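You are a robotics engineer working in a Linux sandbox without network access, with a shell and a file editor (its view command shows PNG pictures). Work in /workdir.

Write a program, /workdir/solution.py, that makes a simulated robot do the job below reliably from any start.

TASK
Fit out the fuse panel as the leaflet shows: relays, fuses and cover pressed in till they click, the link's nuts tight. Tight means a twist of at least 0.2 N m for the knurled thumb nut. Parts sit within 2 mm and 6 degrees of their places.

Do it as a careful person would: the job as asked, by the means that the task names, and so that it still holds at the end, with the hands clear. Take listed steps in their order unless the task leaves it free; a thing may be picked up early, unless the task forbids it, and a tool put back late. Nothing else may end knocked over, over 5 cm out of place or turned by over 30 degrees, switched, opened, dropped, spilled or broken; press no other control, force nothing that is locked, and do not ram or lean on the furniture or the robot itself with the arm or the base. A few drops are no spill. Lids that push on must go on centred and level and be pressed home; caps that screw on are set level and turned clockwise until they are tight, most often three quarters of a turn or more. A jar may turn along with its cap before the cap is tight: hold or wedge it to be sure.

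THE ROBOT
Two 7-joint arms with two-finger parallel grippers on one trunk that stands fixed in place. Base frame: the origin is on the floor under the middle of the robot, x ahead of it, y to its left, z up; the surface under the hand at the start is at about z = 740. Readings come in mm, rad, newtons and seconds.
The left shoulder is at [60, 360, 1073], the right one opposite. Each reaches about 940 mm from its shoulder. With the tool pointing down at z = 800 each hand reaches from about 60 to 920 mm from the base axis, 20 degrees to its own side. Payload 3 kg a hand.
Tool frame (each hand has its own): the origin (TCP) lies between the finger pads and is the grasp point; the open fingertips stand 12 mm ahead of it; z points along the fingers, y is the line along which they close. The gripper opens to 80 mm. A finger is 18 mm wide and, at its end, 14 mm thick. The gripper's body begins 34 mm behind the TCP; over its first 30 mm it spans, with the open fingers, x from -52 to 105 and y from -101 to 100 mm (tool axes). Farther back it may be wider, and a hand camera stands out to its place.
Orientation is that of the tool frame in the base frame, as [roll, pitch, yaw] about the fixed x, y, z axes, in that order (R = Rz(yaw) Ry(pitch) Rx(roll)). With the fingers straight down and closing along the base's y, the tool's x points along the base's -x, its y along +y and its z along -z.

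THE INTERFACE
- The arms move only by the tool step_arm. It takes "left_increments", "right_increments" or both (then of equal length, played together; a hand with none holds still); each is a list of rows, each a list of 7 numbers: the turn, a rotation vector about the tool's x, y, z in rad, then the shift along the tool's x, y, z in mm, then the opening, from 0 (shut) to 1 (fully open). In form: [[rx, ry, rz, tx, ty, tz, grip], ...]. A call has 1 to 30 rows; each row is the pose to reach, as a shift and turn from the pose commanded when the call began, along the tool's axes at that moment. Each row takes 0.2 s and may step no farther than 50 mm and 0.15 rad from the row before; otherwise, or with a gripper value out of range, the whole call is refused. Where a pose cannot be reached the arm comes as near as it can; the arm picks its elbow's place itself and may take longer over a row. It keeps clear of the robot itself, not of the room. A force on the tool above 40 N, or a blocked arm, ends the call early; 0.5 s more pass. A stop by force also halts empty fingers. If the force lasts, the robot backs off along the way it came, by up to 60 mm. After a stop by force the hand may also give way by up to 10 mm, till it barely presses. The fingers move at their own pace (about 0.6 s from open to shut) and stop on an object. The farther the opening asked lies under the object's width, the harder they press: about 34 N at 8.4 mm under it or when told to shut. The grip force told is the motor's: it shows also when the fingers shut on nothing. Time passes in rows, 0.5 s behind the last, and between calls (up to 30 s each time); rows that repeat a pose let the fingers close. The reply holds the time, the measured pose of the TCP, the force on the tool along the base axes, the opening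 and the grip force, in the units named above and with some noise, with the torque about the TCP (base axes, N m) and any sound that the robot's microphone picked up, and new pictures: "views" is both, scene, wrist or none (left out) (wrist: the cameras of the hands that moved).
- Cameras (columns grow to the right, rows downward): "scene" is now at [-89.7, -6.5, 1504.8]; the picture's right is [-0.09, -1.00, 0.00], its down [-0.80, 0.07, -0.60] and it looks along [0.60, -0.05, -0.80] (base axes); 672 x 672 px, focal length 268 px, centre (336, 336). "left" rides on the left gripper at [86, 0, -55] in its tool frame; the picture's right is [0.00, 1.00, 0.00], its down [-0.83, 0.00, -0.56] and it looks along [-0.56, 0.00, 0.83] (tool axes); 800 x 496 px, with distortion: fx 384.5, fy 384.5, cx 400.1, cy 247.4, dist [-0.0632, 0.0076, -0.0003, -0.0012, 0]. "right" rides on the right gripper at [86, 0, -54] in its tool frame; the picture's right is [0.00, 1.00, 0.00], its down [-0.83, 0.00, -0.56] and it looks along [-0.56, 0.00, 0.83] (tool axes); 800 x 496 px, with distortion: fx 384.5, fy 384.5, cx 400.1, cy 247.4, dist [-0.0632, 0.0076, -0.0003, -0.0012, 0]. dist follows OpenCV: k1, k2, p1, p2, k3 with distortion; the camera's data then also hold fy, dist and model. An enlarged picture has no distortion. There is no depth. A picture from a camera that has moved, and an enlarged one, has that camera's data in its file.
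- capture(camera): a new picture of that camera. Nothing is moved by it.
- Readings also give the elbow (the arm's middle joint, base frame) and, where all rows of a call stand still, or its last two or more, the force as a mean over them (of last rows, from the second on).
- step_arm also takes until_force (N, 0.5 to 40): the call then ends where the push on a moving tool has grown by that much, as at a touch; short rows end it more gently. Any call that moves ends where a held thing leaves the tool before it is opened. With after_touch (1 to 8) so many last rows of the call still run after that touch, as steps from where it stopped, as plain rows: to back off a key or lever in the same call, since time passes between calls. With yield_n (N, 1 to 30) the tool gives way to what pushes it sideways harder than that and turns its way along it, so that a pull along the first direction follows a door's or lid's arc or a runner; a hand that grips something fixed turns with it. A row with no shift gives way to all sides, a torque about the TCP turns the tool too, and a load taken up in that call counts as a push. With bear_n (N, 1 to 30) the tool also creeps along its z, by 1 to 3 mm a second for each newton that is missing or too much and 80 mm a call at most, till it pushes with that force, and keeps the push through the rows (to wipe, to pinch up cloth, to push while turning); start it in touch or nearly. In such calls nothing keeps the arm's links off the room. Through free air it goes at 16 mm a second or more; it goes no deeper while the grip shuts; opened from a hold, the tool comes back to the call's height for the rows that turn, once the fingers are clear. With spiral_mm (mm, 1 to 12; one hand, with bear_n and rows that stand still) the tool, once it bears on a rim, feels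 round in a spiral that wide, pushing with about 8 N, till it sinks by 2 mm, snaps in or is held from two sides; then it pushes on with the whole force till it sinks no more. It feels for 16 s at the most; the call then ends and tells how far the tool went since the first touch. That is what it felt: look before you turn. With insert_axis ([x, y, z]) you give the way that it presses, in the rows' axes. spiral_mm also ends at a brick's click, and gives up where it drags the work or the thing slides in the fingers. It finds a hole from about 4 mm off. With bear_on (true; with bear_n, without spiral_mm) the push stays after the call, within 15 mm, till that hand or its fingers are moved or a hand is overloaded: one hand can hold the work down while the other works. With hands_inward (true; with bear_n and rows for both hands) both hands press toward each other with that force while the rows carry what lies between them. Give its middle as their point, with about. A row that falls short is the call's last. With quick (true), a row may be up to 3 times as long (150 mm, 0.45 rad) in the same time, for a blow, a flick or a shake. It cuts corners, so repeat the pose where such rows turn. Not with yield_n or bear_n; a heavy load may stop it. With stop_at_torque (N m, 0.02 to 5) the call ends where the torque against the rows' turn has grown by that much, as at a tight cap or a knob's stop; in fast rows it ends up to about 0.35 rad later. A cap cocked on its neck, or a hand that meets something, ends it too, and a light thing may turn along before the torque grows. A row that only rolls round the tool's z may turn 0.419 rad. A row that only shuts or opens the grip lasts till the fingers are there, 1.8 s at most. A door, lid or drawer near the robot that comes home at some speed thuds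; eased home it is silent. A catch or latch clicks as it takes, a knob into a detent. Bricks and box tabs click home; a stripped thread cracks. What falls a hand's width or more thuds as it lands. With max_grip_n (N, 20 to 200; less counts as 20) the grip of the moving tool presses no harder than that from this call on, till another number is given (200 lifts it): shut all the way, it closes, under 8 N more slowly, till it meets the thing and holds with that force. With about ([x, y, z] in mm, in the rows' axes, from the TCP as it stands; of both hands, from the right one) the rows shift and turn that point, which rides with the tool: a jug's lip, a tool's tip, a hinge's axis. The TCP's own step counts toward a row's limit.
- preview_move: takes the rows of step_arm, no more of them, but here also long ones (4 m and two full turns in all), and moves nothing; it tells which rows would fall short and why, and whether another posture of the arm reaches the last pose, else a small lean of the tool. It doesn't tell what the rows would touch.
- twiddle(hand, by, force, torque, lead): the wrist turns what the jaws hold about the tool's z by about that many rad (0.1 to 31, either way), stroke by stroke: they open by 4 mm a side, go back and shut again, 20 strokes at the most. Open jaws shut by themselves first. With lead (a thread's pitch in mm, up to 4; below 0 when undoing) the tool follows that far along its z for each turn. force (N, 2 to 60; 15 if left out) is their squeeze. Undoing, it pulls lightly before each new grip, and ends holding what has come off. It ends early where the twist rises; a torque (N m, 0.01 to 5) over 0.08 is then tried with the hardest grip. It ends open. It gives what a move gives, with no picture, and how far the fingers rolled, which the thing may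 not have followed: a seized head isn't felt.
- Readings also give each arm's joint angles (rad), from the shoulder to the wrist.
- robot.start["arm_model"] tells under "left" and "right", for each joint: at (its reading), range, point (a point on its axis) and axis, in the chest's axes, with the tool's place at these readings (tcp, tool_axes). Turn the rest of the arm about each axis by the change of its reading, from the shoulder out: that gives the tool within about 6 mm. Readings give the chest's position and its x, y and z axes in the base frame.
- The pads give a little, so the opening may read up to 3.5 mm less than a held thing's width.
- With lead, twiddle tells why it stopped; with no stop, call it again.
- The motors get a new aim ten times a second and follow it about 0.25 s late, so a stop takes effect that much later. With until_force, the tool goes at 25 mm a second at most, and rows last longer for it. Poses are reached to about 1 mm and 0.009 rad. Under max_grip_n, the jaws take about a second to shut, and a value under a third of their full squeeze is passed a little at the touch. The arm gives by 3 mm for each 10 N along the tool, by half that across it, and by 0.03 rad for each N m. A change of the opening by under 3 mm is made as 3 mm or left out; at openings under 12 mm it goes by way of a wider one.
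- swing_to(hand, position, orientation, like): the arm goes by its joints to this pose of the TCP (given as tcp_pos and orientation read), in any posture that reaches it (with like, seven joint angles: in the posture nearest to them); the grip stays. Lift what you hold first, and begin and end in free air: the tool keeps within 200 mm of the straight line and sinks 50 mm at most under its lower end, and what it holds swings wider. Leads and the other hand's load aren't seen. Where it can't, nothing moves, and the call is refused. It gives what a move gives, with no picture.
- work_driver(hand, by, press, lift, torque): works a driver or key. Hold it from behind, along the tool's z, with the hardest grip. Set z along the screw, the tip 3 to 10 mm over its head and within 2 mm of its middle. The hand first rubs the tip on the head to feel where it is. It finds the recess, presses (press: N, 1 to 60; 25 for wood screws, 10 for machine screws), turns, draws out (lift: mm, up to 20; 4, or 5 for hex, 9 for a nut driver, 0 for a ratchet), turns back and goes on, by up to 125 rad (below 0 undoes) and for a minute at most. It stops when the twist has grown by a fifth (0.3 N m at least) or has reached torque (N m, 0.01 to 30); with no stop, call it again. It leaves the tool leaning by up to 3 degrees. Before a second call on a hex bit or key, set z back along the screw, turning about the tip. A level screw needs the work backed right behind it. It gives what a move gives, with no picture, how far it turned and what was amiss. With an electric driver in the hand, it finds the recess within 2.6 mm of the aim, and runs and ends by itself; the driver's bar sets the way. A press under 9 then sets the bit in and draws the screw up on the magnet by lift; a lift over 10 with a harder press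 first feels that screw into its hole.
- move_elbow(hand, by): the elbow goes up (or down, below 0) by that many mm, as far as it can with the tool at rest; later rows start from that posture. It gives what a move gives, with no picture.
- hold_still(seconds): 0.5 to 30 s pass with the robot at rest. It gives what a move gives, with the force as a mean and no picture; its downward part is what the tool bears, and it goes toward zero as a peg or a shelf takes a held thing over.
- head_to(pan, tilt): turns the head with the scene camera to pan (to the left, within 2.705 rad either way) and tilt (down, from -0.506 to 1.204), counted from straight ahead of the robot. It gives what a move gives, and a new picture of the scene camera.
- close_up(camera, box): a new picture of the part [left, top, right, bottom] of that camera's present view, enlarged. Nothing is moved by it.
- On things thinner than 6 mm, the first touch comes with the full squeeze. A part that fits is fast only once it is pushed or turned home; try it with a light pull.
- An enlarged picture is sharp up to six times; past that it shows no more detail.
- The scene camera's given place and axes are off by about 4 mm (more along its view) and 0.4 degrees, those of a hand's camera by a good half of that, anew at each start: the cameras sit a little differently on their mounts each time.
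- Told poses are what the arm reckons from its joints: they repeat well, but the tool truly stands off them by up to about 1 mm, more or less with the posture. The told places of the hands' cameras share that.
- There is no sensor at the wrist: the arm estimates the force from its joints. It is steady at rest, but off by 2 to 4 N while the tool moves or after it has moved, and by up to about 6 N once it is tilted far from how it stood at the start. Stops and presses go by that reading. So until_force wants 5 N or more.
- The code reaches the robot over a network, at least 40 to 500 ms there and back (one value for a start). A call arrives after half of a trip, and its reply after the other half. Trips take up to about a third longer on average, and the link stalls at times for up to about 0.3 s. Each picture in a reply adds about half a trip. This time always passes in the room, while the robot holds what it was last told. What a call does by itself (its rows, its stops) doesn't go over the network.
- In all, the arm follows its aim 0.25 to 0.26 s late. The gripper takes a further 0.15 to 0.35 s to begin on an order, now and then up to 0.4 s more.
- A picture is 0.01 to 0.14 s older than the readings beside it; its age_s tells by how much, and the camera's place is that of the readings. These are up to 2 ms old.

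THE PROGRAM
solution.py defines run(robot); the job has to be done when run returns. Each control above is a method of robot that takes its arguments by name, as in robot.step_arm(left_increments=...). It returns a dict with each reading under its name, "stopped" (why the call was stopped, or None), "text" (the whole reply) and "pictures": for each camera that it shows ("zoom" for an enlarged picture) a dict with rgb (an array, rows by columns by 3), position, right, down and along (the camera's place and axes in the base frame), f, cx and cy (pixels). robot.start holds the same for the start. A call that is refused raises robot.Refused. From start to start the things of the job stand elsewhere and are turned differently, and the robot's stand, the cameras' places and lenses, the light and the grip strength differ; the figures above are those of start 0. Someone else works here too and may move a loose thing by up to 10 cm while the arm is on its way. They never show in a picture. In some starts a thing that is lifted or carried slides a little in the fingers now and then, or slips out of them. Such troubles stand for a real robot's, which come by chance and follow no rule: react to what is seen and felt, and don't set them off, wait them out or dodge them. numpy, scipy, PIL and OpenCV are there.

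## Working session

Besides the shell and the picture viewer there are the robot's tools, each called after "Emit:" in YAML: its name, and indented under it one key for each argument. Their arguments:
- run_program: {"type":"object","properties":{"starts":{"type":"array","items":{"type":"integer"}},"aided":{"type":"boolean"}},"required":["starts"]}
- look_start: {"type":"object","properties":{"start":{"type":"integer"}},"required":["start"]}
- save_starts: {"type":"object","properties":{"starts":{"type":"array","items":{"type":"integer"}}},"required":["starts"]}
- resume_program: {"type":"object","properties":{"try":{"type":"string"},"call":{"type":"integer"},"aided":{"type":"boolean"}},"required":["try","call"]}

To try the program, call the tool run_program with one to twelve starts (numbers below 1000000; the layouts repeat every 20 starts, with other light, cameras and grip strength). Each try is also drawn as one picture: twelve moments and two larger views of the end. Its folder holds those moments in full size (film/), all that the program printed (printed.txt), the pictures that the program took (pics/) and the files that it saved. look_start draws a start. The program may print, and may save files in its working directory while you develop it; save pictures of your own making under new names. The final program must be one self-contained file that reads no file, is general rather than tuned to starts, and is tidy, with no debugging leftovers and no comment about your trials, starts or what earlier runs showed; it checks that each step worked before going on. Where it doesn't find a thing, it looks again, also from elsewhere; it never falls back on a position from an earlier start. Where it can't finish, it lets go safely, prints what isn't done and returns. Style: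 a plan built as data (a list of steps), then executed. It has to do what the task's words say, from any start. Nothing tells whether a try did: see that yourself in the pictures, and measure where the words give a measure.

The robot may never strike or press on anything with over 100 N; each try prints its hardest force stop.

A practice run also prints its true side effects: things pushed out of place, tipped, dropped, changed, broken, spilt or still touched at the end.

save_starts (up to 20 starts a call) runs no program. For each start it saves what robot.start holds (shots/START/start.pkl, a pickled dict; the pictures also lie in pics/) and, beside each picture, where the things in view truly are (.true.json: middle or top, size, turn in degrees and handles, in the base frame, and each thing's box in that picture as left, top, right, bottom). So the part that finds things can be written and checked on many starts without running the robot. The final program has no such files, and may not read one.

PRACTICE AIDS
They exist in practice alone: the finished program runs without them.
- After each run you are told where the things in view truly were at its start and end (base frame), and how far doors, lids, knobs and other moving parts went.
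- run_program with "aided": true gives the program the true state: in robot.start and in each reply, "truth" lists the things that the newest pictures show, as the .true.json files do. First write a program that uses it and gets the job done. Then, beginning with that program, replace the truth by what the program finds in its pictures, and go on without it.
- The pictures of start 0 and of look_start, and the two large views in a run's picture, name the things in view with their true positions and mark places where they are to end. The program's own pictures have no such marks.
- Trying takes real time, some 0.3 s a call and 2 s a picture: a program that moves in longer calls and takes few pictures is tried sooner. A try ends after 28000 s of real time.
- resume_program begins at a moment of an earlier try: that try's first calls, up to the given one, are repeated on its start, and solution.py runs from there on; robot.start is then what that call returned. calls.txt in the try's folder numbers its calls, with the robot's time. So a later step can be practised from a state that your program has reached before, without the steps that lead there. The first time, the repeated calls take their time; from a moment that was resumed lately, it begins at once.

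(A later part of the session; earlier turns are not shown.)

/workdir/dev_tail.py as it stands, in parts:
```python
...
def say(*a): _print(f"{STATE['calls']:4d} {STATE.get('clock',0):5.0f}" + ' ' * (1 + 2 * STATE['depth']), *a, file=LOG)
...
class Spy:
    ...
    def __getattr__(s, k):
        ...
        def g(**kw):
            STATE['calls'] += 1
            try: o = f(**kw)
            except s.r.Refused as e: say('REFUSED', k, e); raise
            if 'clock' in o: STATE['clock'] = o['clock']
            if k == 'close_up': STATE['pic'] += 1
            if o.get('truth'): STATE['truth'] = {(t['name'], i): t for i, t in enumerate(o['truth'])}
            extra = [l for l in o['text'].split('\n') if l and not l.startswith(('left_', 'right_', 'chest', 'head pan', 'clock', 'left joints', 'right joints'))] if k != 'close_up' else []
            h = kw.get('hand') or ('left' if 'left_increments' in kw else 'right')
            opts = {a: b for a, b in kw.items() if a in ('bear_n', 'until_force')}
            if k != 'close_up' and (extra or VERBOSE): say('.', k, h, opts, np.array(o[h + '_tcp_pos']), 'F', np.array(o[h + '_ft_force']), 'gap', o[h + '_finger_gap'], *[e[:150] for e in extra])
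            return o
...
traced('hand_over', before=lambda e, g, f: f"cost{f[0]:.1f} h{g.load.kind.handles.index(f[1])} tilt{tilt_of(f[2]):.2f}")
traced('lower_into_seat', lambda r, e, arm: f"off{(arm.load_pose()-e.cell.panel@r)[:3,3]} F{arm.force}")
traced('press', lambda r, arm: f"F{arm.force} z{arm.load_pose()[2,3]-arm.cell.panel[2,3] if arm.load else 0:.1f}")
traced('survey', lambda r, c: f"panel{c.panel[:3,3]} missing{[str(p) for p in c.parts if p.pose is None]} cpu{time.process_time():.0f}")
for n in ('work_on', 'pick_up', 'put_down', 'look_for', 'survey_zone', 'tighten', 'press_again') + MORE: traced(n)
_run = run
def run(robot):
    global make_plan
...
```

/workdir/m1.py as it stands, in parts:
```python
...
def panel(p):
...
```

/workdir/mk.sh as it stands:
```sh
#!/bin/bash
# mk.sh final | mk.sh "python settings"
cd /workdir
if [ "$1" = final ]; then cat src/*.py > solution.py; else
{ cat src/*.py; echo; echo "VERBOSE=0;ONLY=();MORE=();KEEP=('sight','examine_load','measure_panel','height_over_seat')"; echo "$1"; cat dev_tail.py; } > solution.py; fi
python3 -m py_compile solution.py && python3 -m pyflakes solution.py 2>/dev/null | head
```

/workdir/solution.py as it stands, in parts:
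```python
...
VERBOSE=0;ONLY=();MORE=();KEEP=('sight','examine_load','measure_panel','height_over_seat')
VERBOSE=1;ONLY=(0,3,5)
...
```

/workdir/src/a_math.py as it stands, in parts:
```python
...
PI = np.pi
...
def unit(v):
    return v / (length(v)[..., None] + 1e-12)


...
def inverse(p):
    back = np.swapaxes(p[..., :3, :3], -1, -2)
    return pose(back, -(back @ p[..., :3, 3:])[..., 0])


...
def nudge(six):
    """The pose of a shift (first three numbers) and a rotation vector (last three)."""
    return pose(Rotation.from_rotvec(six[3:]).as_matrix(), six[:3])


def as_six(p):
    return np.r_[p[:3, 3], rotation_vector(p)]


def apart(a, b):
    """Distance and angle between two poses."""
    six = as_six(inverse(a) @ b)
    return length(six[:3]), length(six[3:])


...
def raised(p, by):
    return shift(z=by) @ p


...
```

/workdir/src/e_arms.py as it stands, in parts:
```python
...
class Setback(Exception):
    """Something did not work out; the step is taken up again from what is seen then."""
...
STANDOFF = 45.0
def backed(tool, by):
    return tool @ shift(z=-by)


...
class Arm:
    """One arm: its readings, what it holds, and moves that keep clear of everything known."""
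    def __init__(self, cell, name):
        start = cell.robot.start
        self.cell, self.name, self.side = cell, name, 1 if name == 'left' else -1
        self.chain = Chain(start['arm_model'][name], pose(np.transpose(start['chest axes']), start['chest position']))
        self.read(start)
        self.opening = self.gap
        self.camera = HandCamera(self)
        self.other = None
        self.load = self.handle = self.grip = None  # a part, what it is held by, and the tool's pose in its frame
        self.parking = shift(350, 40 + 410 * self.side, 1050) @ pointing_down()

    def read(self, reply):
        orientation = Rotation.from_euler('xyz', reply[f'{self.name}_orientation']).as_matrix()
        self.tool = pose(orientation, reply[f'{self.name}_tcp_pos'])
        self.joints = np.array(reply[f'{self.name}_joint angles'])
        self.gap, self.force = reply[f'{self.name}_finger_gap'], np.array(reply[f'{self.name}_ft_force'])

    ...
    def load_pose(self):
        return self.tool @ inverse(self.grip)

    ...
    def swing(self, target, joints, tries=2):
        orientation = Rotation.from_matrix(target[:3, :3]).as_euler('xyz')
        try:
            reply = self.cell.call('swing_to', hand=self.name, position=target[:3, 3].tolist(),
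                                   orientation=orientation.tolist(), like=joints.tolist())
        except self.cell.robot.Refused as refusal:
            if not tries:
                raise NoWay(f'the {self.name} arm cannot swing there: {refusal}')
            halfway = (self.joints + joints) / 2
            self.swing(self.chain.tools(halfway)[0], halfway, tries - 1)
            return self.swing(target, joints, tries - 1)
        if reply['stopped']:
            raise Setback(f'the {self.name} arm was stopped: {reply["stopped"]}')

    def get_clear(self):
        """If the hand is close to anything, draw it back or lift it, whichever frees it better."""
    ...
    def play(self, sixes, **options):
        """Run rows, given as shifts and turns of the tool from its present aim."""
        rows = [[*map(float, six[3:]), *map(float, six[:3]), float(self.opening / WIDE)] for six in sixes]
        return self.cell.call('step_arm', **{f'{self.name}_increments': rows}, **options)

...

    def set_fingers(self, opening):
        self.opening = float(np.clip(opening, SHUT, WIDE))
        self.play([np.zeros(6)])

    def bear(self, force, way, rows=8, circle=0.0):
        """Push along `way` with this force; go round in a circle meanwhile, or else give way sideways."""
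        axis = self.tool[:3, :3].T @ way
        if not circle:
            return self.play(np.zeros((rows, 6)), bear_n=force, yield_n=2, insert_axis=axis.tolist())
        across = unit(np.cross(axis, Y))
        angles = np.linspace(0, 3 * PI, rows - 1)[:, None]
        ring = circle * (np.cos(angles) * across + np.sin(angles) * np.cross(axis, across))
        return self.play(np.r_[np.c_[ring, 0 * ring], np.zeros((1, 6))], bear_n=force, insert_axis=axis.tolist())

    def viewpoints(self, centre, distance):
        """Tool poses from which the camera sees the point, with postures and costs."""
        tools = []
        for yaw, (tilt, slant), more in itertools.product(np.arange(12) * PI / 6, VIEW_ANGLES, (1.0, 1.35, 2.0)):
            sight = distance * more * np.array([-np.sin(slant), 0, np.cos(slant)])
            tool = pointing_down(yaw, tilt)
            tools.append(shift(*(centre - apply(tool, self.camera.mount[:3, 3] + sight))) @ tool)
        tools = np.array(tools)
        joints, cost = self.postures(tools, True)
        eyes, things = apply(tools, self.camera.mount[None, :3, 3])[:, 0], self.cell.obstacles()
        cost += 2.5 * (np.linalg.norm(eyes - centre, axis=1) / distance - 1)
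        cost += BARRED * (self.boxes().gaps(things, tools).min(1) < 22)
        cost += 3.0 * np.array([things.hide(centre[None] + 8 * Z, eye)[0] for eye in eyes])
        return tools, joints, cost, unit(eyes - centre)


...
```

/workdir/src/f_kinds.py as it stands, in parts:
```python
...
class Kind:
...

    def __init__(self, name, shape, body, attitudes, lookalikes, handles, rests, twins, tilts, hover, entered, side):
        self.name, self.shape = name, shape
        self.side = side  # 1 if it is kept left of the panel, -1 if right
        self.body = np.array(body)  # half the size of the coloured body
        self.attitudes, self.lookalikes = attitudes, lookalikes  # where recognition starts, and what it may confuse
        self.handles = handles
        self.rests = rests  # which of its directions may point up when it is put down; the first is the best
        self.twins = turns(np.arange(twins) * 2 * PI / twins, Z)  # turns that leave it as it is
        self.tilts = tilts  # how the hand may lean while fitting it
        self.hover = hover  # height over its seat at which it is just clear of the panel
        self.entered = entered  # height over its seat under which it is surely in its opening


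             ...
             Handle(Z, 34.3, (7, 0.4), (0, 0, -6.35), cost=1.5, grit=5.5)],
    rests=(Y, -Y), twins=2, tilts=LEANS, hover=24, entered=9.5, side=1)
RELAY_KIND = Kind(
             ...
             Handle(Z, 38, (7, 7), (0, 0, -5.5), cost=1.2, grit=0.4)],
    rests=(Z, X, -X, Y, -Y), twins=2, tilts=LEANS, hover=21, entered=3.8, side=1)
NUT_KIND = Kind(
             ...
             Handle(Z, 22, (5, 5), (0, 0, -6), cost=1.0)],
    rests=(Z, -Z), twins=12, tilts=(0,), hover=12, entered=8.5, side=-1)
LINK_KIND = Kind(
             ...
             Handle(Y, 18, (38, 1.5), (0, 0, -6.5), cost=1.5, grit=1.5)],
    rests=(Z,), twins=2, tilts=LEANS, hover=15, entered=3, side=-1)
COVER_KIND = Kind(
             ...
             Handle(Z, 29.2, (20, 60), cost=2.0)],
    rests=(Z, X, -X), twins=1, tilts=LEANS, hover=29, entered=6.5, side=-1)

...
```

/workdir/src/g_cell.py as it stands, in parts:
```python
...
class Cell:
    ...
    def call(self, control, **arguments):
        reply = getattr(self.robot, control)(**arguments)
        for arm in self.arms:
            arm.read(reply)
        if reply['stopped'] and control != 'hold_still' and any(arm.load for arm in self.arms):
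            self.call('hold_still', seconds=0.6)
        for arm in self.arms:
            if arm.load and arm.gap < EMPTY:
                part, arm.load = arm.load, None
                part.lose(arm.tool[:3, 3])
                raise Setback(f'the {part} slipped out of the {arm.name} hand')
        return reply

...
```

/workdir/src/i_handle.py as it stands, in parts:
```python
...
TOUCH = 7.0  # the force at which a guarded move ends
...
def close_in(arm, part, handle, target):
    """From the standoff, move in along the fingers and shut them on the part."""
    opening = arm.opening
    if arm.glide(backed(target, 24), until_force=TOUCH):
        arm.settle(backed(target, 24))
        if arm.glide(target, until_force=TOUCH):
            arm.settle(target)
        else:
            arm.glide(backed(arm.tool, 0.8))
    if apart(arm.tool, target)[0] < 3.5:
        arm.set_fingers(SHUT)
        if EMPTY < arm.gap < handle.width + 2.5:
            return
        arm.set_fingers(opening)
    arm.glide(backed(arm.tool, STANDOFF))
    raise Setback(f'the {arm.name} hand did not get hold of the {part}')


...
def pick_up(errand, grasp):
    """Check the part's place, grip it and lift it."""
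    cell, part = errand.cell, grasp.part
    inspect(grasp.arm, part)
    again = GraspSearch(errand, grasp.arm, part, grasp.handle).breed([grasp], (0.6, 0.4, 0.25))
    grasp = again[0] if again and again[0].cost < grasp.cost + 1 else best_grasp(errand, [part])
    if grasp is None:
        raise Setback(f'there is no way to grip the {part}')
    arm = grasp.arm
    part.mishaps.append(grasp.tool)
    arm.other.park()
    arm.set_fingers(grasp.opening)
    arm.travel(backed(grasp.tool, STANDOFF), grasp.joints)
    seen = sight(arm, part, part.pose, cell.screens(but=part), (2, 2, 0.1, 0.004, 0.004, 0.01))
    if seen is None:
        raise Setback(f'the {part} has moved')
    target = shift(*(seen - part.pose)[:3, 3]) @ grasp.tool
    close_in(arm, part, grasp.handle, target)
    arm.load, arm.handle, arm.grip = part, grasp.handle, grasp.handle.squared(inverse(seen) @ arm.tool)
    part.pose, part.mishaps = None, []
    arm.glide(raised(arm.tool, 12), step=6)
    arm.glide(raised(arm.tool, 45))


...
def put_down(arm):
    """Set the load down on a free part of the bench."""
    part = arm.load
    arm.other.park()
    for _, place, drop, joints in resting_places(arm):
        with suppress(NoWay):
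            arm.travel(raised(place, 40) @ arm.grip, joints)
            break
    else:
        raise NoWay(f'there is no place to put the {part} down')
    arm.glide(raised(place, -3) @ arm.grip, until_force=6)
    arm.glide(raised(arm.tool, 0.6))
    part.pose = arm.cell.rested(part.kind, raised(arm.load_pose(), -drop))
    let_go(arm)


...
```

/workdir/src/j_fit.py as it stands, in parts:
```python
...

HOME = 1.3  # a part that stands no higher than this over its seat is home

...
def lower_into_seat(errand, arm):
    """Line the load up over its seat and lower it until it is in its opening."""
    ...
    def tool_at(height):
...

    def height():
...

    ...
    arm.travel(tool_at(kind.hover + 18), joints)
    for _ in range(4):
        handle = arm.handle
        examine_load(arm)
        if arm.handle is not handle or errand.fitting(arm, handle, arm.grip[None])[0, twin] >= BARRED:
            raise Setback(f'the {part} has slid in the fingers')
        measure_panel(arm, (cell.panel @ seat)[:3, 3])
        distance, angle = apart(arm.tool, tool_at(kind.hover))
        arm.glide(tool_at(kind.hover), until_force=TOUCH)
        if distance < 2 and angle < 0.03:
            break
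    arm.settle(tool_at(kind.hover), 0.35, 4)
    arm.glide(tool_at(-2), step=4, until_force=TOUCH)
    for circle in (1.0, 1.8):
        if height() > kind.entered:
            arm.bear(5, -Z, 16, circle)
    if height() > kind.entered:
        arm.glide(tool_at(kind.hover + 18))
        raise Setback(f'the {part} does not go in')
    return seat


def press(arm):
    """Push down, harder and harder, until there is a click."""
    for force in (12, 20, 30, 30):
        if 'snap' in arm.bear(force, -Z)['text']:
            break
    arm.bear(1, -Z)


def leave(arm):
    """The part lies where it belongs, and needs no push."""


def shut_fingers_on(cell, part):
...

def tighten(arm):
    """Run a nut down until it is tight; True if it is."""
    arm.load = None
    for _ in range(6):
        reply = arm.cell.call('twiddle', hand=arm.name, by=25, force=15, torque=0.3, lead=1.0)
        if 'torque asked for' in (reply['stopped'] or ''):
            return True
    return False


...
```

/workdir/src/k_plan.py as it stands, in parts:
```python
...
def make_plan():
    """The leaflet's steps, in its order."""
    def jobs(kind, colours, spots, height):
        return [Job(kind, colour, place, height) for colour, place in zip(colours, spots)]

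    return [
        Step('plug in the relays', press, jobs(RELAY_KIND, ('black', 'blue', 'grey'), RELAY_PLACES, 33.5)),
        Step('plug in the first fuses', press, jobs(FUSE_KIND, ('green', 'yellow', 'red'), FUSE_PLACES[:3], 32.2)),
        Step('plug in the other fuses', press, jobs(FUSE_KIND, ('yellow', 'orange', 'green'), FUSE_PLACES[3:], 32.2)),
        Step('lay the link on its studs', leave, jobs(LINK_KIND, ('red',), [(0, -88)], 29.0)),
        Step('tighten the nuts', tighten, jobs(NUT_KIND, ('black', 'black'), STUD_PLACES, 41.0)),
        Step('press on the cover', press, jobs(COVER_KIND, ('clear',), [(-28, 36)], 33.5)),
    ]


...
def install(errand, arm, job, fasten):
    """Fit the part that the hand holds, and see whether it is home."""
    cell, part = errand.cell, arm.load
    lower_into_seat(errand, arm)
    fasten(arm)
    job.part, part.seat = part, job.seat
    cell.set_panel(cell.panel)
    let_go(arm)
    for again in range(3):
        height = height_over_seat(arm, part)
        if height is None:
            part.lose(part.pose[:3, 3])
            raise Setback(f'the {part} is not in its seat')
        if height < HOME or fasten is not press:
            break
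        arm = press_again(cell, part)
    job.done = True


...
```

```bash
cd /workdir && grep -m1 "stopped in" runs/017_start0/log.txt | cut -c90-; awk '$1>=362' runs/017_start0/log.txt | grep -v "\. swing" | grep -v "  > \(examine\|measure\|sight\|close_in\|best\|insp\)" | cut -c1-170 | awk '{$1=$1};1' | head -100
```

```text
.3] gap 23.2 stopped in row 5 (right hand): the force on the tool changed by as much as was asked; the commanded pose now lies on the row's line, as far along as t
362 596 . step_arm right {} [646.8 65.3 860.2] F [ 0.1 -0.4 1.1] gap 42.2
364 600 = sup0.85/64 d[0.1 0.8 0.1] a0.004 terr[-0.2 1.1 -0.5]
365 602 . step_arm right {'until_force': 7.0} [641.2 57.5 783.7] F [ 0. -1.2 1. ] gap 42.2
366 604 . step_arm right {} [640.9 57.2 781.7] F [-0.8 -0.9 0.5] gap 42.2
367 605 . step_arm right {'until_force': 7.0} [641.4 61.1 758.8] F [ 0.5 -0.6 2.9] gap 42.2
368 607 . step_arm right {} [641. 60.8 758.5] F [0.3 0.9 1.6] gap 28.5
368 607 = miss[-0. -0. -0.1] gap28.5
369 608 . step_arm right {} [640.8 60.6 770.7] F [-1.9 -0.7 0.6] gap 28.5
370 610 . step_arm right {} [640.7 60.8 815.7] F [-0.8 0.8 3. ] gap 28.5
371 610 = h0 in tool[-10.9 0.5 10.4] up[-0.99, 0.01, 0.15] gap28.5 sup0.81/50 terr[ 0.3 0.8 -0.9]
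371 610 > hand_over right cost0.6 h0 tilt0.00
372 612 . step_arm left {} [ 350. 450. 1049.6] F [ 1.1 2. -0.3] gap 39.5
374 616 = h0 in tool[-10.6 0.1 10.7] up[-0.99, 0.01, 0.16] gap28.5 sup0.65/54 terr[0.1 1. 0.4]
376 620 = sup0.82/43 d[ 0.2 -2.3 0.1] a0.016 terr[ 0.2 -1.4 0.4]
377 622 . step_arm left {'until_force': 7.0} [491.5 49.5 886.2] F [-2.1 1.6 -0.6] gap 39.5
378 623 . step_arm left {} [492.2 48.9 887.1] F [-1.7 1.5 -1.4] gap 39.5
379 624 . step_arm left {} [492.3 49.2 887.1] F [-1.7 1.2 -1.2] gap 39.5
380 625 . step_arm left {} [492.2 49.3 886. ] F [-1.4 0.9 -0.5] gap 39.5
381 626 . step_arm left {'until_force': 7.0} [492.8 31.3 869.6] F [-2.1 2.3 1.1] gap 39.5
382 627 . step_arm left {} [492.7 31.3 870.9] F [-1.8 2. 1.1] gap 39.5
383 628 . step_arm left {} [493.7 31. 869.7] F [-2.4 2.9 1.3] gap 39.5
384 629 . step_arm left {} [493.6 31.1 869.7] F [-2.5 2.8 1.2] gap 39.5
385 631 . step_arm left {} [493.1 31.1 869.9] F [-3.1 2.4 1.2] gap 28.2
385 631 = miss[-0.1 -0.3 -0.2] gap28.2
386 632 . step_arm right {} [492.1 7.9 857.3] F [-1.7 -1.5 0.6] gap 36.5
387 633 . step_arm right {} [479.3 -26.6 883.2] F [-2.4 -1.8 1. ] gap 36.5
389 638 = h0 in tool[-1.2 -0.4 15.9] up[-0.01, 0.01, -1.0] gap28.2 sup0.81/64 terr[ 0.4 -1.2 -1. ]
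389 638 > lower_into_seat left
391 643 = h0 in tool[-1.1 -0.4 15.3] up[-0.01, 0.0, -1.0] gap28.2 sup0.84/64 terr[-0.5 0.3 -1.3]
392 643 = [630.3 -89.2 738.8] yaw0.21 sup0.81/189
393 646 . step_arm left {'until_force': 7.0} [602.9 7.9 810.5] F [ 1.5 2.6 -0.4] gap 28.2
394 646 = h0 in tool[-1.4 -0.1 15.6] up[-0.01, 0.0, -1.0] gap28.2 sup0.80/69 terr[-0.2 -0.7 -1.4]
395 646 = [630.3 -89.5 738.9] yaw0.19 sup0.80/194
396 648 . step_arm left {'until_force': 7.0} [601.8 7.9 810.2] F [ 1.6 2.5 -0.5] gap 28.2
397 649 . step_arm left {} [602. 8.1 811.6] F [ 1.3 3.3 -1.2] gap 28.2
398 650 . step_arm left {} [601.9 8.1 810.1] F [ 1.8 3.4 -1. ] gap 28.2
399 651 . step_arm left {} [602. 8. 810.3] F [ 2. 3.4 -0.9] gap 28.2
400 652 . step_arm left {} [601.9 8.2 811.6] F [ 1.5 3.2 -1.3] gap 28.2
401 654 . step_arm left {'until_force': 7.0} [603.1 7.6 792.5] F [ 2.2 2.3 -1.5] gap 28.2 stopped in row 7 (left hand): the force on the tool changed by as muc
402 655 . hold_still right {} [ 349.7 -370.2 1050.2] F [-0.8 0.5 0.7] gap 36.5
402 655 = off[ 0.9 -0.2 6. ] F[ 4.5 2.1 -1.5]
402 655 > press left
403 658 . step_arm left {'bear_n': 12} [603. 7.5 791.3] F [ 1.6 2.7 10.9] gap 28.2
404 660 . step_arm left {'bear_n': 20} [602.7 7.2 790.5] F [-0.1 2.2 19.5] gap 28.2
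405 663 . step_arm left {'bear_n': 30} [602. 6.9 785.1] F [ 1.3 1.4 28.9] gap 28.2 heard: snap
406 665 . step_arm left {'bear_n': 1} [602.1 6.9 785.3] F [ 3. -0.4 1. ] gap 28.2
406 665 = F[ 3. -0.4 1. ] z30.8
407 666 . step_arm left {} [601.2 7.8 783.3] F [ 2.1 0.7 -2.1] gap 36.2
408 668 . step_arm left {} [599.8 7.4 827.7] F [ 1.5 1.1 -1.5] gap 36.2
408 668 > height_over_seat left green fuse
409 668 = [630.6 -89.3 738.8] yaw0.21 sup0.82/237
410 668 = 1.441546057041819 sup0.86/35
410 668 > press_again green fuse
411 670 . step_arm left {} [599.9 7.3 827.8] F [ 1.3 1.2 -1.3] gap 0.0
413 671 = [630.7 -89.2 738.8] yaw0.23 sup0.81/238
414 674 . step_arm left {'until_force': 7.0} [601.7 6.3 795.7] F [0.5 2.6 1. ] gap 0.0 stopped in row 2 (left hand): the force on the tool changed by as much as
414 674 > press left
415 677 . step_arm left {'bear_n': 12} [601.8 6.2 795.7] F [-1.2 3.8 11.5] gap 0.0
416 679 . step_arm left {'bear_n': 20} [601.6 6.4 795.5] F [ 0.1 2.8 19.1] gap 0.0
417 682 . step_arm left {'bear_n': 30} [601.6 6.5 795.4] F [ 0.9 2.1 29.6] gap 0.0
418 684 . step_arm left {'bear_n': 30} [601.6 6.5 795.3] F [ 0.1 2.6 31.7] gap 0.0
419 686 . step_arm left {'bear_n': 1} [599.5 8.6 795.9] F [2.3 0.8 1.4] gap 0.0
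419 686 = F[2.3 0.8 1.4] z0.0
420 687 . step_arm left {} [598.8 8.3 838.6] F [ 0.9 1.6 -1. ] gap 0.0
420 687 > height_over_seat left green fuse
421 687 = [630.4 -89.4 738.7] yaw0.23 sup0.82/221
422 687 = 1.1689349029812774 sup0.84/35
422 687 > work_on red fuse at (-28, 48) on the panel
422 687 = red fuse left h0 cost0.0 tilt0.02 genes[-0.01, 3.86, -9.73, -0.0, 1.0, 0.0, 0.0, -0.0, 4.77] at[619.7 199.3 778.4]
422 687 > pick_up
426 698 = [619.8 203.2 769. ] sup0.84/99 terr[-0.2 0.1 -1.4]
427 700 . step_arm left {} [649.1 219.3 868.8] F [ 1.7 1.1 -1.6] gap 39.0
429 703 = sup0.87/49 d[ 0.2 -0.3 0.1] a0.006 terr[ 0.1 -0.2 -1.3]
430 705 . step_arm left {'until_force': 7.0} [619.3 198.9 802.9] F [1.7 0. 1.6] gap 39.0
431 706 . step_arm left {} [619.5 199. 803. ] F [1.5 0.2 1.8] gap 39.0
432 707 . step_arm left {} [620.6 198.9 802.8] F [1. 0.1 2.1] gap 39.0
433 708 . step_arm left {} [620.5 198.9 802.9] F [0.9 0.1 2.1] gap 39.0
434 710 . step_arm left {'until_force': 7.0} [619.9 199.6 778. ] F [0.3 1.1 1.2] gap 39.0
435 711 . step_arm left {} [620. 199.5 778.3] F [0.4 1.4 1.2] gap 39.0
436 712 . step_arm left {} [619.8 198.7 779.6] F [0.3 1.4 0.7] gap 39.0
437 713 . step_arm left {} [619.9 199.7 778.3] F [0.1 0.9 0.6] gap 39.0
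438 715 . step_arm left {} [619.9 199.6 778.4] F [0.5 0.4 0.5] gap 28.5
438 715 = miss[-0.2 0.5 -0.4] gap28.5
439 716 . step_arm left {} [620.1 199. 790.5] F [ 2. -0.9 -0.3] gap 28.5
440 717 . step_arm left {} [619.6 199.3 835.9] F [1.4 0.8 0.8] gap 28.5
441 717 = h0 in tool[3.2 0.1 8.9] up[-0.03, -0.0, -1.0] gap28.5 sup0.85/70 terr[-0.2 -0.3 -1.4]
441 717 > lower_into_seat left
444 722 = h0 in tool[3.3 0.2 8.7] up[-0.02, -0.0, -1.0] gap28.5 sup0.87/70 terr[-0.4 -0.2 -1.1]
445 722 = [630.3 -89.3 739. ] yaw0.24 sup0.82/270
446 725 . step_arm left {'until_force': 7.0} [602.6 -44.3 804.2] F [2.5 1.5 0.5] gap 28.5
447 725 = h0 in tool[ 3.6 -0.2 8.9] up[-0.03, -0.0, -1.0] gap28.5 sup0.80/69 terr[ 0.3 0. -1.2]
448 725 = [630.4 -89.1 739.1] yaw0.25 sup0.77/264
449 727 . step_arm left {'until_force': 7.0} [602.5 -44.3 804.3] F [2.4 1.5 0.5] gap 28.5
450 729 . step_arm left {'until_force': 7.0} [603.4 -44.8 786.2] F [2.5 0.6 0.2] gap 28.5 stopped in row 7 (left hand): the force on the tool changed by as much a
451 730 . hold_still right {} [ 349.8 -369.9 1050.1] F [-0.4 0.1 3. ] gap 36.5
451 730 = off[ 0.8 -0.2 6.2] F[ 4. -0.7 -0.9]
451 730 > press left
452 733 . step_arm left {'bear_n': 12} [603.5 -45.5 784.5] F [-0.1 -0.4 11.1] gap 28.5
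453 735 . step_arm left {'bear_n': 20} [603.3 -45.5 784.3] F [ 0.5 0.3 20.7] gap 28.5
454 738 . step_arm left {'bear_n': 30} [602. -45.2 779.8] F [ 0. 2.7 29.4] gap 28.5 heard: snap
```

```bash
cd /workdir && cat > fs.py <<'EOF'
import sys,glob,cv2,numpy as np
d=glob.glob(f'runs/{sys.argv[1]}*')[0];want=[]
for t in sys.argv[2].split(','):
    a=t.split('-');want+=list(range(int(a[0]),int(a[-1])+1))
f=[x for x in sorted(glob.glob(d+'/fit_*.jpg')+glob.glob(d+'/*/fit_*.jpg')) if int(x.split('fit_')[1][:4]) in want]
n=int(sys.argv[3]) if len(sys.argv)>3 else 3
w=min(800,1500//n);h=w*5//8;ims=[]
for x in f:
    im=cv2.imread(x);s=min(w/im.shape[1],h/im.shape[0]);im=cv2.resize(im,None,fx=s,fy=s,interpolation=cv2.INTER_AREA);o=np.zeros((h,w,3),'u1');o[:im.shape[0],:im.shape[1]]=im[:h,:w]
    cv2.putText(o,x.split('/')[-1][4:-4],(3,15),0,0.5,(0,0,255),1);ims.append(o)
while len(ims)%n: ims.append(ims[0]*0)
cv2.imwrite('v/a.png',np.vstack([np.hstack(ims[i:i+n]) for i in range(0,len(ims),n)]))
EOF
python3 fs.py 017 78,79,394,409,410,376 3; tail -12 runs/017_start0/log.txt | cut -c1-150; grep -m1 "stopped in" runs/017_start0/calls.txt | cut -c1-600
```

```text
 452   733      . step_arm left {'bear_n': 12} [603.5 -45.5 784.5] F [-0.1 -0.4 11.1] gap 28.5
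 453   735      . step_arm left {'bear_n': 20} [603.3 -45.5 784.3] F [ 0.5  0.3 20.7] gap 28.5
 454   738      . step_arm left {'bear_n': 30} [602.  -45.2 779.8] F [ 0.   2.7 29.4] gap 28.5 heard: snap
 455   740      . step_arm left {'bear_n': 1} [601.8 -45.1 780.2] F [ 2.6 -1.5  2.5] gap 28.5
 455   740      = F[ 2.6 -1.5  2.5] z32.1
 456   741    . step_arm left {} [601.7 -44.9 779.8] F [1.9 1.4 3. ] gap 36.5
 457   743    . step_arm left {} [601.9 -42.6 823.6] F [ 1.3  0.5 -1.6] gap 36.5
 457   743    > height_over_seat left red fuse 
 457   743      > measure_panel left 
 458   743        = [630.5 -89.5 739. ] yaw0.21 sup0.78/310
 459   743      = 1.1426145097349263 sup0.85/35
 460   747  . swing_to left {} [ 349.6  450.3 1050.2] F [ 0.8  2.6 -0.4] gap 36.5
```

View /workdir/v/a.png

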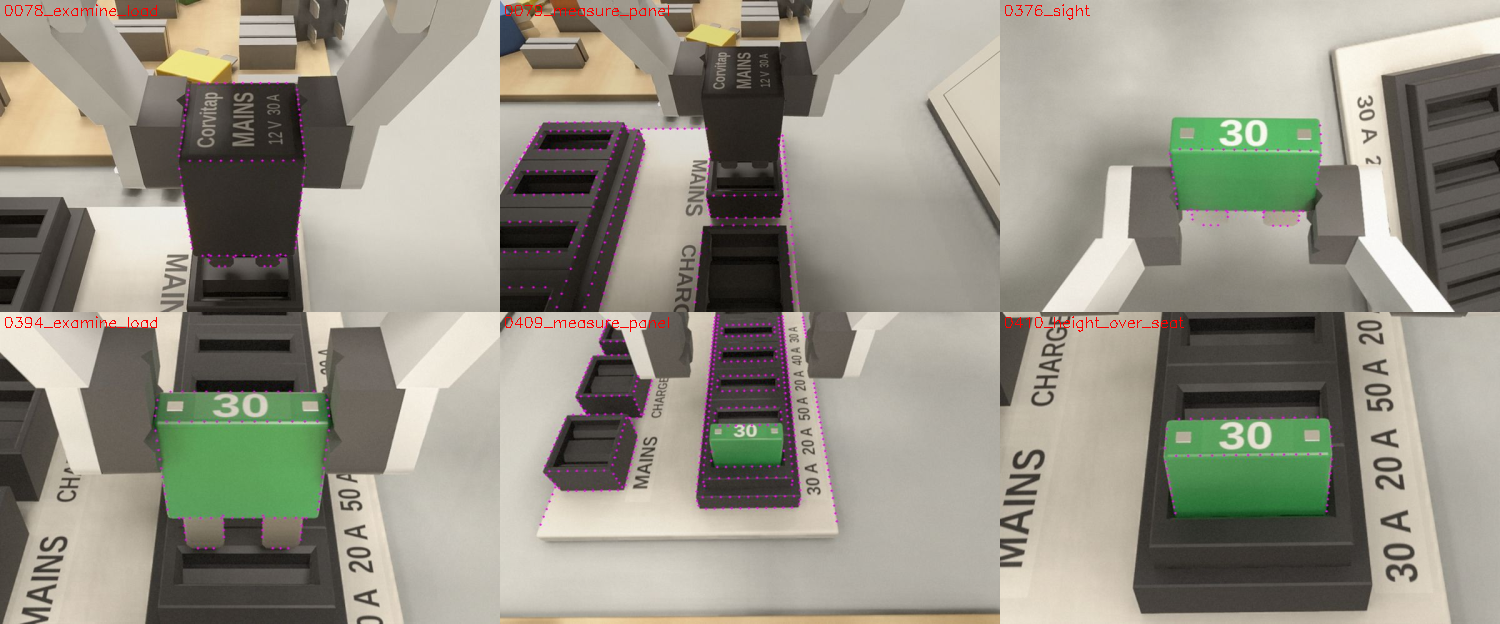

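```bash
cd /workdir && cat > ed.py <<'EOF'
def sub(f,a,b,n=1):
    f='/workdir/'+f;s=open(f).read();assert a in s,(f,a);open(f,'w').write(s.replace(a,b) if n==0 else s.replace(a,b,n))
def cut(f,a,b,new=''):
    """replace from the start of a up to (not including) b"""
    f='/workdir/'+f;s=open(f).read();i=s.index(a);j=s.index(b,i+1) if b else len(s);open(f,'w').write(s[:i]+new+s[j:])
EOF
python3 - <<'EOF'
from ed import *
sub('src/e_arms.py','''        self.read(start)
''','''        self.aim = None  # the pose commanded, which the tool follows to within a millimetre
        self.read(start)
''')
sub('src/e_arms.py','''        self.joints = np.array(reply''','''        if self.aim is None or np.any(np.array(apart(self.aim, self.tool)) > (2.2, 0.03)):
            self.aim = self.tool
        self.joints = np.array(reply''')
sub('src/e_arms.py','''        try:
            reply = self.cell.call('swing_to',''','''        try:
            reply = self.cell.call('swing_to',''')
sub('src/e_arms.py','''            raise Setback(f'the {self.name} arm was stopped: {reply["stopped"]}')
''','''            raise Setback(f'the {self.name} arm was stopped: {reply["stopped"]}')
        self.aim = target
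''')
cut('src/e_arms.py','''        return self.cell.call('step_arm',''','    def set_fingers','''        aim = self.aim @ nudge(sixes[-1])
        reply = self.cell.call('step_arm', **{f'{self.name}_increments': rows}, **options)
        self.aim = self.tool if reply['stopped'] or 'bear_n' in options else aim
        return reply

    def glide(self, target, step=25.0, **options):
        """Go straight to the target; True unless something ended the move early."""
        distance, angle = apart(self.aim, target)
        count = int(np.clip(np.ceil(max(distance / step, angle / 0.1)), 1, 30))
        whole = as_six(inverse(self.aim) @ target)
        return not self.play([whole * (k + 1) / count for k in range(count)], **options)['stopped']

''')
cut('src/i_handle.py','''    if arm.glide(backed(target, 24)''','    if apart(arm.tool, target)','''    if not (arm.glide(backed(target, 27), until_force=TOUCH) and arm.glide(target, until_force=TOUCH)):
        arm.glide(backed(arm.aim, 0.8))
''')
sub('src/i_handle.py','arm.glide(backed(arm.tool, STANDOFF))','arm.glide(backed(arm.aim, STANDOFF))',0)
sub('src/i_handle.py','''    arm.glide(raised(arm.tool, 12), step=6)
    arm.glide(raised(arm.tool, 45))
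''','''    arm.glide(raised(arm.aim, 55), step=11)
''')
sub('src/i_handle.py','arm.glide(raised(arm.tool, 0.6))','arm.glide(raised(arm.aim, 0.6))')
sub('src/g_cell.py',"if reply['stopped'] and control != 'hold_still' and any(arm.load for arm in self.arms):","if reply['stopped'] and 'as much as was asked' not in reply['stopped'] and any(arm.load for arm in self.arms):")
sub('src/f_kinds.py','tilts, hover, entered, side):','tilts, hover, push, entered, side):')
sub('src/f_kinds.py','''        self.entered = entered  # height over its seat under which it is surely in its opening
''','''        self.push, self.entered = push, entered  # once in its opening, this force takes it under this height
''')
sub('src/f_kinds.py','hover=24, entered=9.5','hover=24, push=16, entered=8')
sub('src/f_kinds.py','hover=21, entered=3.8','hover=21, push=16, entered=3.5')
sub('src/f_kinds.py','hover=12, entered=8.5','hover=14, push=3, entered=9.5')
sub('src/f_kinds.py','hover=15, entered=3','hover=17, push=4, entered=4')
sub('src/f_kinds.py','hover=29, entered=6.5','hover=31, push=22, entered=5')
cut('src/j_fit.py','''        arm.glide(tool_at(kind.hover), until_force=TOUCH)''','def leave','''        if distance < 2 and angle < 0.03:
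            break
        arm.glide(tool_at(kind.hover), until_force=TOUCH)
    arm.glide(tool_at(kind.hover - 3), until_force=TOUCH)
    arm.glide(tool_at(-2), step=4, until_force=TOUCH)
    clicked = False
    for force, circle in ((kind.push, 0), (0.6 * kind.push, 1.0), (kind.push, 0), (0.6 * kind.push, 1.8), (kind.push, 0)):
        clicked |= arm.bear(max(force, 3), circle)
        if clicked or height() < kind.entered:
            return clicked
    arm.bear(1)
    arm.glide(tool_at(kind.hover + 18))
    raise Setback(f'the {part} does not go in')


def press(arm, clicked=False):
    """Push down, harder and harder, until there is a click."""
    for force in (22, 30, 30):
        clicked = clicked or arm.bear(force)
    arm.bear(1)
    return clicked


''')
sub('src/j_fit.py','def leave(arm):','def leave(arm, clicked):')
sub('src/j_fit.py','''needs no push."""
''','''needs no push."""
    arm.bear(1)
''')
sub('src/j_fit.py','def tighten(arm):','def tighten(arm, clicked):')
sub('src/j_fit.py','HOME = 1.3','HOME = 2.4')
sub('src/k_plan.py','''    lower_into_seat(errand, arm)
    fasten(arm)
''','''    fasten(arm, lower_into_seat(errand, arm))
''')
cut('src/e_arms.py','    def bear(','    def viewpoints','''    def bear(self, force, circle=0.0):
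        """Push down with this force, going round in a circle meanwhile or else giving way sideways; True at a click."""
        axis = -self.tool[2, :3]
        if circle:
            across, angles = unit(np.cross(axis, Y)), np.linspace(0, 3 * PI, 15)[:, None]
            ring = circle * (np.cos(angles) * across + np.sin(angles) * np.cross(axis, across))
            reply = self.play(np.r_[np.c_[ring, 0 * ring], np.zeros((1, 6))], bear_n=force, insert_axis=axis.tolist())
        else:
            reply = self.play(np.zeros((7, 6)), bear_n=force, yield_n=2, insert_axis=axis.tolist())
        return 'snap' in reply['text']

''')
sub('src/k_plan.py','FUSE_PLACES[:3], 32.2','FUSE_PLACES[:3], 33.0');sub('src/k_plan.py','FUSE_PLACES[3:], 32.2','FUSE_PLACES[3:], 33.0')
sub('dev_tail.py','''f"off{(arm.load_pose()-e.cell.panel@r)[:3,3]} F{arm.force}")''','''f"click {r} off{(arm.load_pose()-e.cell.panel@e.seat)[:3,3]} F{arm.force}")''')
sub('dev_tail.py',"lambda r, arm: f\"F{arm.force} z","lambda r, arm, *a: f\"click {r} F{arm.force} z")
sub('dev_tail.py',"_run = run\n",'''_glide = Arm.glide
def glide(self, target, *a, **k):
    r = _glide(self, target, *a, **k)
    if VERBOSE and r: say('  aimerr', (self.tool - target)[:3, 3], f'{apart(self.tool, target)[1]:.3f}')
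    return r
Arm.glide = glide
_run = run
''')
sub('dev_tail.py',"*[e[:150] for e in extra]","*[e.replace('the force on the tool changed by as much as was asked','TOUCH').split('; the commanded pose now')[0][:200] for e in extra]")
EOF
./mk.sh "VERBOSE=1"; (for i in 1 2 3 4 5 6; do sleep 100; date; free -m | sed -n 2p; ps aux --sort=-rss | head -3 | cut -c1-160; done > v/mon.txt 2>&1 &)
```

```text
(no output)
```

Emit:
run_program:
  starts: [0,1,2,3,6,7,8,13]
  aided: true

```text
start 0: the simulator could not run this start; take another

start 1: the program did not end by itself; ended at 35 s after 27 calls; force stops 0; side effects: none; picture: runs/018_start1/film.png
truly, at the start (base frame, mm): copper battery link middle [567.0, -443.0, 752.0], turned 171.0 degrees; black plug-in relay middle [794.0, 53.0, 752.0], turned 100.0 degrees; blue plug-in relay middle [688.0, 110.0, 758.0], turned 4.0 degrees; grey plug-in relay middle [792.0, 116.0, 752.0], turned 26.0 degrees; green blade fuse middle [695.0, 154.0, 750.0], turned 105.0 degrees; yellow blade fuse middle [557.0, 196.0, 750.0], turned 163.0 degrees; red blade fuse middle [653.0, 225.0, 764.0], turned -86.0 degrees; yellow blade fuse middle [572.0, 144.0, 750.0], turned -163.0 degrees; orange blade fuse middle [586.0, 170.0, 764.0], turned -86.0 degrees; green blade fuse middle [605.0, 96.0, 750.0], turned -81.0 degrees; knurled thumb nut middle [543.0, -271.0, 751.0], turned 49.0 degrees; knurled thumb nut middle [664.0, -225.0, 755.0], turned -31.0 degrees; clear fuse cover middle [791.0, -389.0, 759.0], turned -78.0 degrees; fuse rack board middle [646.0, 174.0, 750.0], turned -86.0 degrees; link parts board middle [660.0, -345.0, 743.0], turned -90.0 degrees; fuse panel plate middle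 [680.0, -90.0, 755.0], turned -90.0 degrees
truly, at the end (base frame, mm): copper battery link middle [567.0, -443.0, 752.0], turned 171.0 degrees; black plug-in relay middle [794.0, 53.0, 752.0], turned 100.0 degrees; blue plug-in relay middle [688.0, 110.0, 758.0], turned 4.0 degrees; grey plug-in relay middle [792.0, 116.0, 752.0], turned 26.0 degrees; green blade fuse middle [695.0, 154.0, 750.0], turned 105.0 degrees; yellow blade fuse middle [557.0, 196.0, 750.0], turned 163.0 degrees; red blade fuse middle [653.0, 225.0, 764.0], turned -86.0 degrees; yellow blade fuse middle [572.0, 144.0, 750.0], turned -163.0 degrees; orange blade fuse middle [586.0, 170.0, 764.0], turned -86.0 degrees; green blade fuse middle [605.0, 96.0, 750.0], turned -81.0 degrees; knurled thumb nut middle [543.0, -271.0, 751.0], turned 49.0 degrees; knurled thumb nut middle [664.0, -225.0, 755.0], turned -31.0 degrees; clear fuse cover middle [791.0, -389.0, 759.0], turned -78.0 degrees; link parts board middle [660.0, -345.0, 743.0], turned -90.0 degrees; fuse panel plate middle [680.0, -90.0, 755.0], turned -90.0 degrees; fuse panel leaflet middle [940.0, -90.0, 873.0], turned -90.0 degrees

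start 2: the simulator could not run this start; take another

start 3: the simulator could not run this start; take another

start 6: the simulator could not run this start; take another

start 7: the program crashed; ended at 258 s after 131 calls; force stops 0; side effects: none; picture: runs/018_start7/film.png
truly, at the start (base frame, mm): copper battery link middle [735.0, -283.0, 752.0], turned 140.0 degrees; black plug-in relay middle [851.0, 74.0, 752.0], turned -31.0 degrees; blue plug-in relay middle [782.0, 201.0, 766.0], turned -92.0 degrees; grey plug-in relay middle [853.0, 192.0, 752.0], turned 64.0 degrees; green blade fuse middle [632.0, 60.0, 750.0], turned -92.0 degrees; yellow blade fuse middle [644.0, 196.0, 764.0], turned -92.0 degrees; red blade fuse middle [714.0, 193.0, 764.0], turned -92.0 degrees; yellow blade fuse middle [742.0, 86.0, 750.0], turned 75.0 degrees; orange blade fuse middle [603.0, 200.0, 750.0], turned 172.0 degrees; green blade fuse middle [624.0, 120.0, 750.0], turned -82.0 degrees; knurled thumb nut middle [599.0, -307.0, 757.0], turned -105.0 degrees; knurled thumb nut middle [637.0, -384.0, 757.0], turned 80.0 degrees; clear fuse cover middle [774.0, -406.0, 761.0], turned -106.0 degrees; link parts board middle [704.0, -366.0, 743.0], turned -81.0 degrees; fuse rack board middle [702.0, 144.0, 750.0], turned -92.0 degrees; fuse panel plate middle [730.0, -90.0, 755.0], turned -90.0 degrees
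truly, at the end (base frame, mm): black plug-in relay middle [777.0, -6.0, 778.0], turned -90.0 degrees; blue plug-in relay middle [782.0, 201.0, 766.0], turned -92.0 degrees; grey plug-in relay middle [853.0, 192.0, 752.0], turned 64.0 degrees; green blade fuse middle [632.0, 60.0, 750.0], turned -92.0 degrees; yellow blade fuse middle [644.0, 196.0, 764.0], turned -92.0 degrees; red blade fuse middle [714.0, 193.0, 764.0], turned -92.0 degrees; yellow blade fuse middle [742.0, 86.0, 750.0], turned 75.0 degrees; orange blade fuse middle [603.0, 200.0, 750.0], turned 172.0 degrees; green blade fuse middle [624.0, 120.0, 750.0], turned -82.0 degrees; fuse panel plate middle [730.0, -90.0, 755.0], turned -90.0 degrees; fuse rack board middle [702.0, 144.0, 750.0], turned -92.0 degrees; fuse panel leaflet middle [993.0, -32.0, 873.0], turned -89.0 degrees; link parts board middle [704.0, -366.0, 743.0], turned -81.0 degrees; blue workshop t-shirt middle [878.0, 408.0, 784.0], its own corners (two of the hem, then the upper outer ends) [[972.0, 416.0, 744.0], [868.0, 389.0, 742.0], [958.0, 537.0, 752.0], [947.0, 348.0, 741.0]], the middle of its top edge [767.0, 440.0, 744.0], 12% lying open
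[78] black relay at (48, 84) on the panel: the black relay has slid in the fingers
[82] black relay at (48, 84) on the panel: the black relay has slid in the fingers
[107] black relay at (48, 84) on the panel: the black relay does not go in
[123] black relay at (48, 84) on the panel: the black relay does not go in
[129] black relay at (48, 84) on the panel: the black relay has slid in the fingers
real980 cpu161 clock258 calls131 pics64
Traceback (most recent call last):
  File "solution.py", line 2365, in run
    try: _run(Spy(robot))
         ~~~~^^^^^^^^^^^^
  File "solution.py", line 2274, in run
    put_down(arm)
    ~~~~~~~~^^^^^
  File "solution.py", line 2320, in g
    r = f(*a, **k)
  File "solution.py", line 2035, in put_down
    arm.travel(raised(place, 40) @ arm.grip, joints)
    ~~~~~~~~~~^^^^^^^^^^^^^^^^^^^^^^^^^^^^^^^^^^^^^^
  File "solution.py", line 1143, in travel
    self.get_clear()
    ~~~~~~~~~~~~~~^^
  File "solution.py", line 1132, in get_clear
    self.glide(aims[np.argmax(self.clearance(joints) + (3, 0))], until_force=20)
    ~~~~~~~~~~^^^^^^^^^^^^^^^^^^^^^^^^^^^^^^^^^^^^^^^^^^^^^^^^^^^^^^^^^^^^^^^^^^
  File "solution.py", line 2352, in glide
    r = _glide(self, target, *a, **k)
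  File "solution.py", line 1175, in glide
    return not self.play([whole * (k + 1) / count for k in range(count)], **options)['stopped']
               ~~~~~~~~~^^^^^^^^^^^^^^^^^^^^^^^^^^^^^^^^^^^^^^^^^^^^^^^^^^^^^^^^^^^^
  File "solution.py", line 1166, in play
    reply = self.cell.call('step_arm', **{f'{self.name}_increments': rows}, **options)
  File "solution.py", line 1360, in call
    self.call('hold_still', seconds=0.6)
    ~~~~~~~~~^^^^^^^^^^^^^^^^^^^^^^^^^^^
  File "solution.py", line 1365, in call
    raise Setback(f'the {part} slipped out of the {arm.name} hand')
<run_path>.Setback: the black relay slipped out of the right hand

start 8: the program ran to its end; ended at 3430 s after 1664 calls; force stops 0; side effects: none; picture: runs/018_start8/film.png
truly, at the start (base frame, mm): copper battery link middle [440.0, -354.0, 750.0], turned 14.0 degrees; black plug-in relay middle [682.0, 77.0, 754.0], turned 105.0 degrees; blue plug-in relay middle [427.0, 145.0, 753.0], turned 48.0 degrees; grey plug-in relay middle [703.0, 166.0, 752.0], turned -66.0 degrees; green blade fuse middle [604.0, 133.0, 750.0], turned -165.0 degrees; yellow blade fuse middle [491.0, 243.0, 749.0], turned 91.0 degrees; red blade fuse middle [570.0, 203.0, 764.0], turned -90.0 degrees; yellow blade fuse middle [562.0, 63.0, 750.0], turned -89.0 degrees; orange blade fuse middle [516.0, 175.0, 750.0], turned 178.0 degrees; green blade fuse middle [537.0, 104.0, 750.0], turned 63.0 degrees; knurled thumb nut middle [492.0, -415.0, 757.0], turned -118.0 degrees; knurled thumb nut middle [573.0, -403.0, 757.0], turned 137.0 degrees; clear fuse cover middle [693.0, -402.0, 759.0], turned 146.0 degrees; link parts board middle [560.0, -345.0, 743.0], turned -90.0 degrees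; fuse rack board middle [560.0, 153.0, 750.0], turned -90.0 degrees; fuse panel plate middle [580.0, -90.0, 755.0], turned -90.0 degrees
truly, at the end (base frame, mm): copper battery link middle [577.0, -177.0, 767.0], turned -91.0 degrees; black plug-in relay middle [427.0, -50.0, 759.0], turned 79.0 degrees; blue plug-in relay middle [400.0, -169.0, 759.0], turned -60.0 degrees; grey plug-in relay middle [400.0, 32.0, 759.0], turned -180.0 degrees; green blade fuse middle [551.0, 7.0, 766.0], turned -91.0 degrees; yellow blade fuse middle [550.0, -65.0, 766.0], turned -91.0 degrees; red blade fuse middle [551.0, -41.0, 766.0], turned -91.0 degrees; yellow blade fuse middle [551.0, -17.0, 766.0], turned -91.0 degrees; orange blade fuse middle [550.0, -89.0, 766.0], turned -91.0 degrees; green blade fuse middle [549.0, -113.0, 766.0], turned 89.0 degrees; knurled thumb nut middle [546.0, -177.0, 775.0], turned -173.0 degrees; knurled thumb nut middle [606.0, -178.0, 775.0], turned -3.0 degrees; clear fuse cover middle [550.0, -53.0, 774.0], turned -91.0 degrees; link parts board middle [560.0, -345.0, 743.0], turned -90.0 degrees
: the grey relay does not go in
[690] grey relay at (48, -12) on the panel: the grey relay does not go in
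[724] black relay at (48, 84) on the panel: the black relay does not go in
[740] black relay at (48, 84) on the panel: the black relay does not go in
[756] black relay at (48, 84) on the panel: the black relay does not go in
[772] black relay at (48, 84) on the panel: the black relay does not go in
[788] black relay at (48, 84) on the panel: the black relay does not go in
[822] blue relay at (48, 36) on the panel: the blue relay does not go in
[838] blue relay at (48, 36) on the panel: the blue relay does not go in
[854] blue relay at (48, 36) on the panel: the blue relay does not go in
[870] blue relay at (48, 36) on the panel: the blue relay does not go in
[886] blue relay at (48, 36) on the panel: the blue relay does not go in
[920] grey relay at (48, -12) on the panel: the grey relay does not go in
[936] grey relay at (48, -12) on the panel: the grey relay does not go in
[952] grey relay at (48, -12) on the panel: the grey relay does not go in
[968] grey relay at (48, -12) on the panel: the grey relay does not go in
[984] grey relay at (48, -12) on the panel: the grey relay does not go in
[1055] yellow fuse at (-28, 72) on the panel: the yellow fuse is not where it was held out
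[1072] yellow fuse at (-28, 72) on the panel: the yellow fuse has slid in the fingers
[1085] yellow fuse at (-28, 72) on the panel: the yellow fuse has moved
[1090] yellow fuse at (-28, 72) on the panel: the yellow fuse no longer lies where it did
[1120] yellow fuse at (-28, 72) on the panel: the yellow fuse has slid in the fingers
[1159] yellow fuse at (-28, 72) on the panel: the yellow fuse no longer lies where it did
[1200] yellow fuse at (-28, 72) on the panel: the yellow fuse no longer lies where it did
[1285] yellow fuse at (-28, 24) on the panel: the yellow fuse is not where it was held out
[1292] yellow fuse at (-28, 24) on the panel: the yellow fuse is not where it was held out
[1318] yellow fuse at (-28, 24) on the panel: the yellow fuse has moved
[1323] yellow fuse at (-28, 24) on the panel: the yellow fuse no longer lies where it did
[1386] orange fuse at (-28, 0) on the panel: the orange fuse slipped out of the right hand
[1482] red battery link at (0, -88) on the panel: the red battery link no longer lies where it did
[1596] black thumb nut at (-30, -88) on the panel: the black thumb nut slipped out of the right hand
real5857 cpu387 clock3430 calls1664 pics530

start 13: the simulator could not run this start; take another
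```

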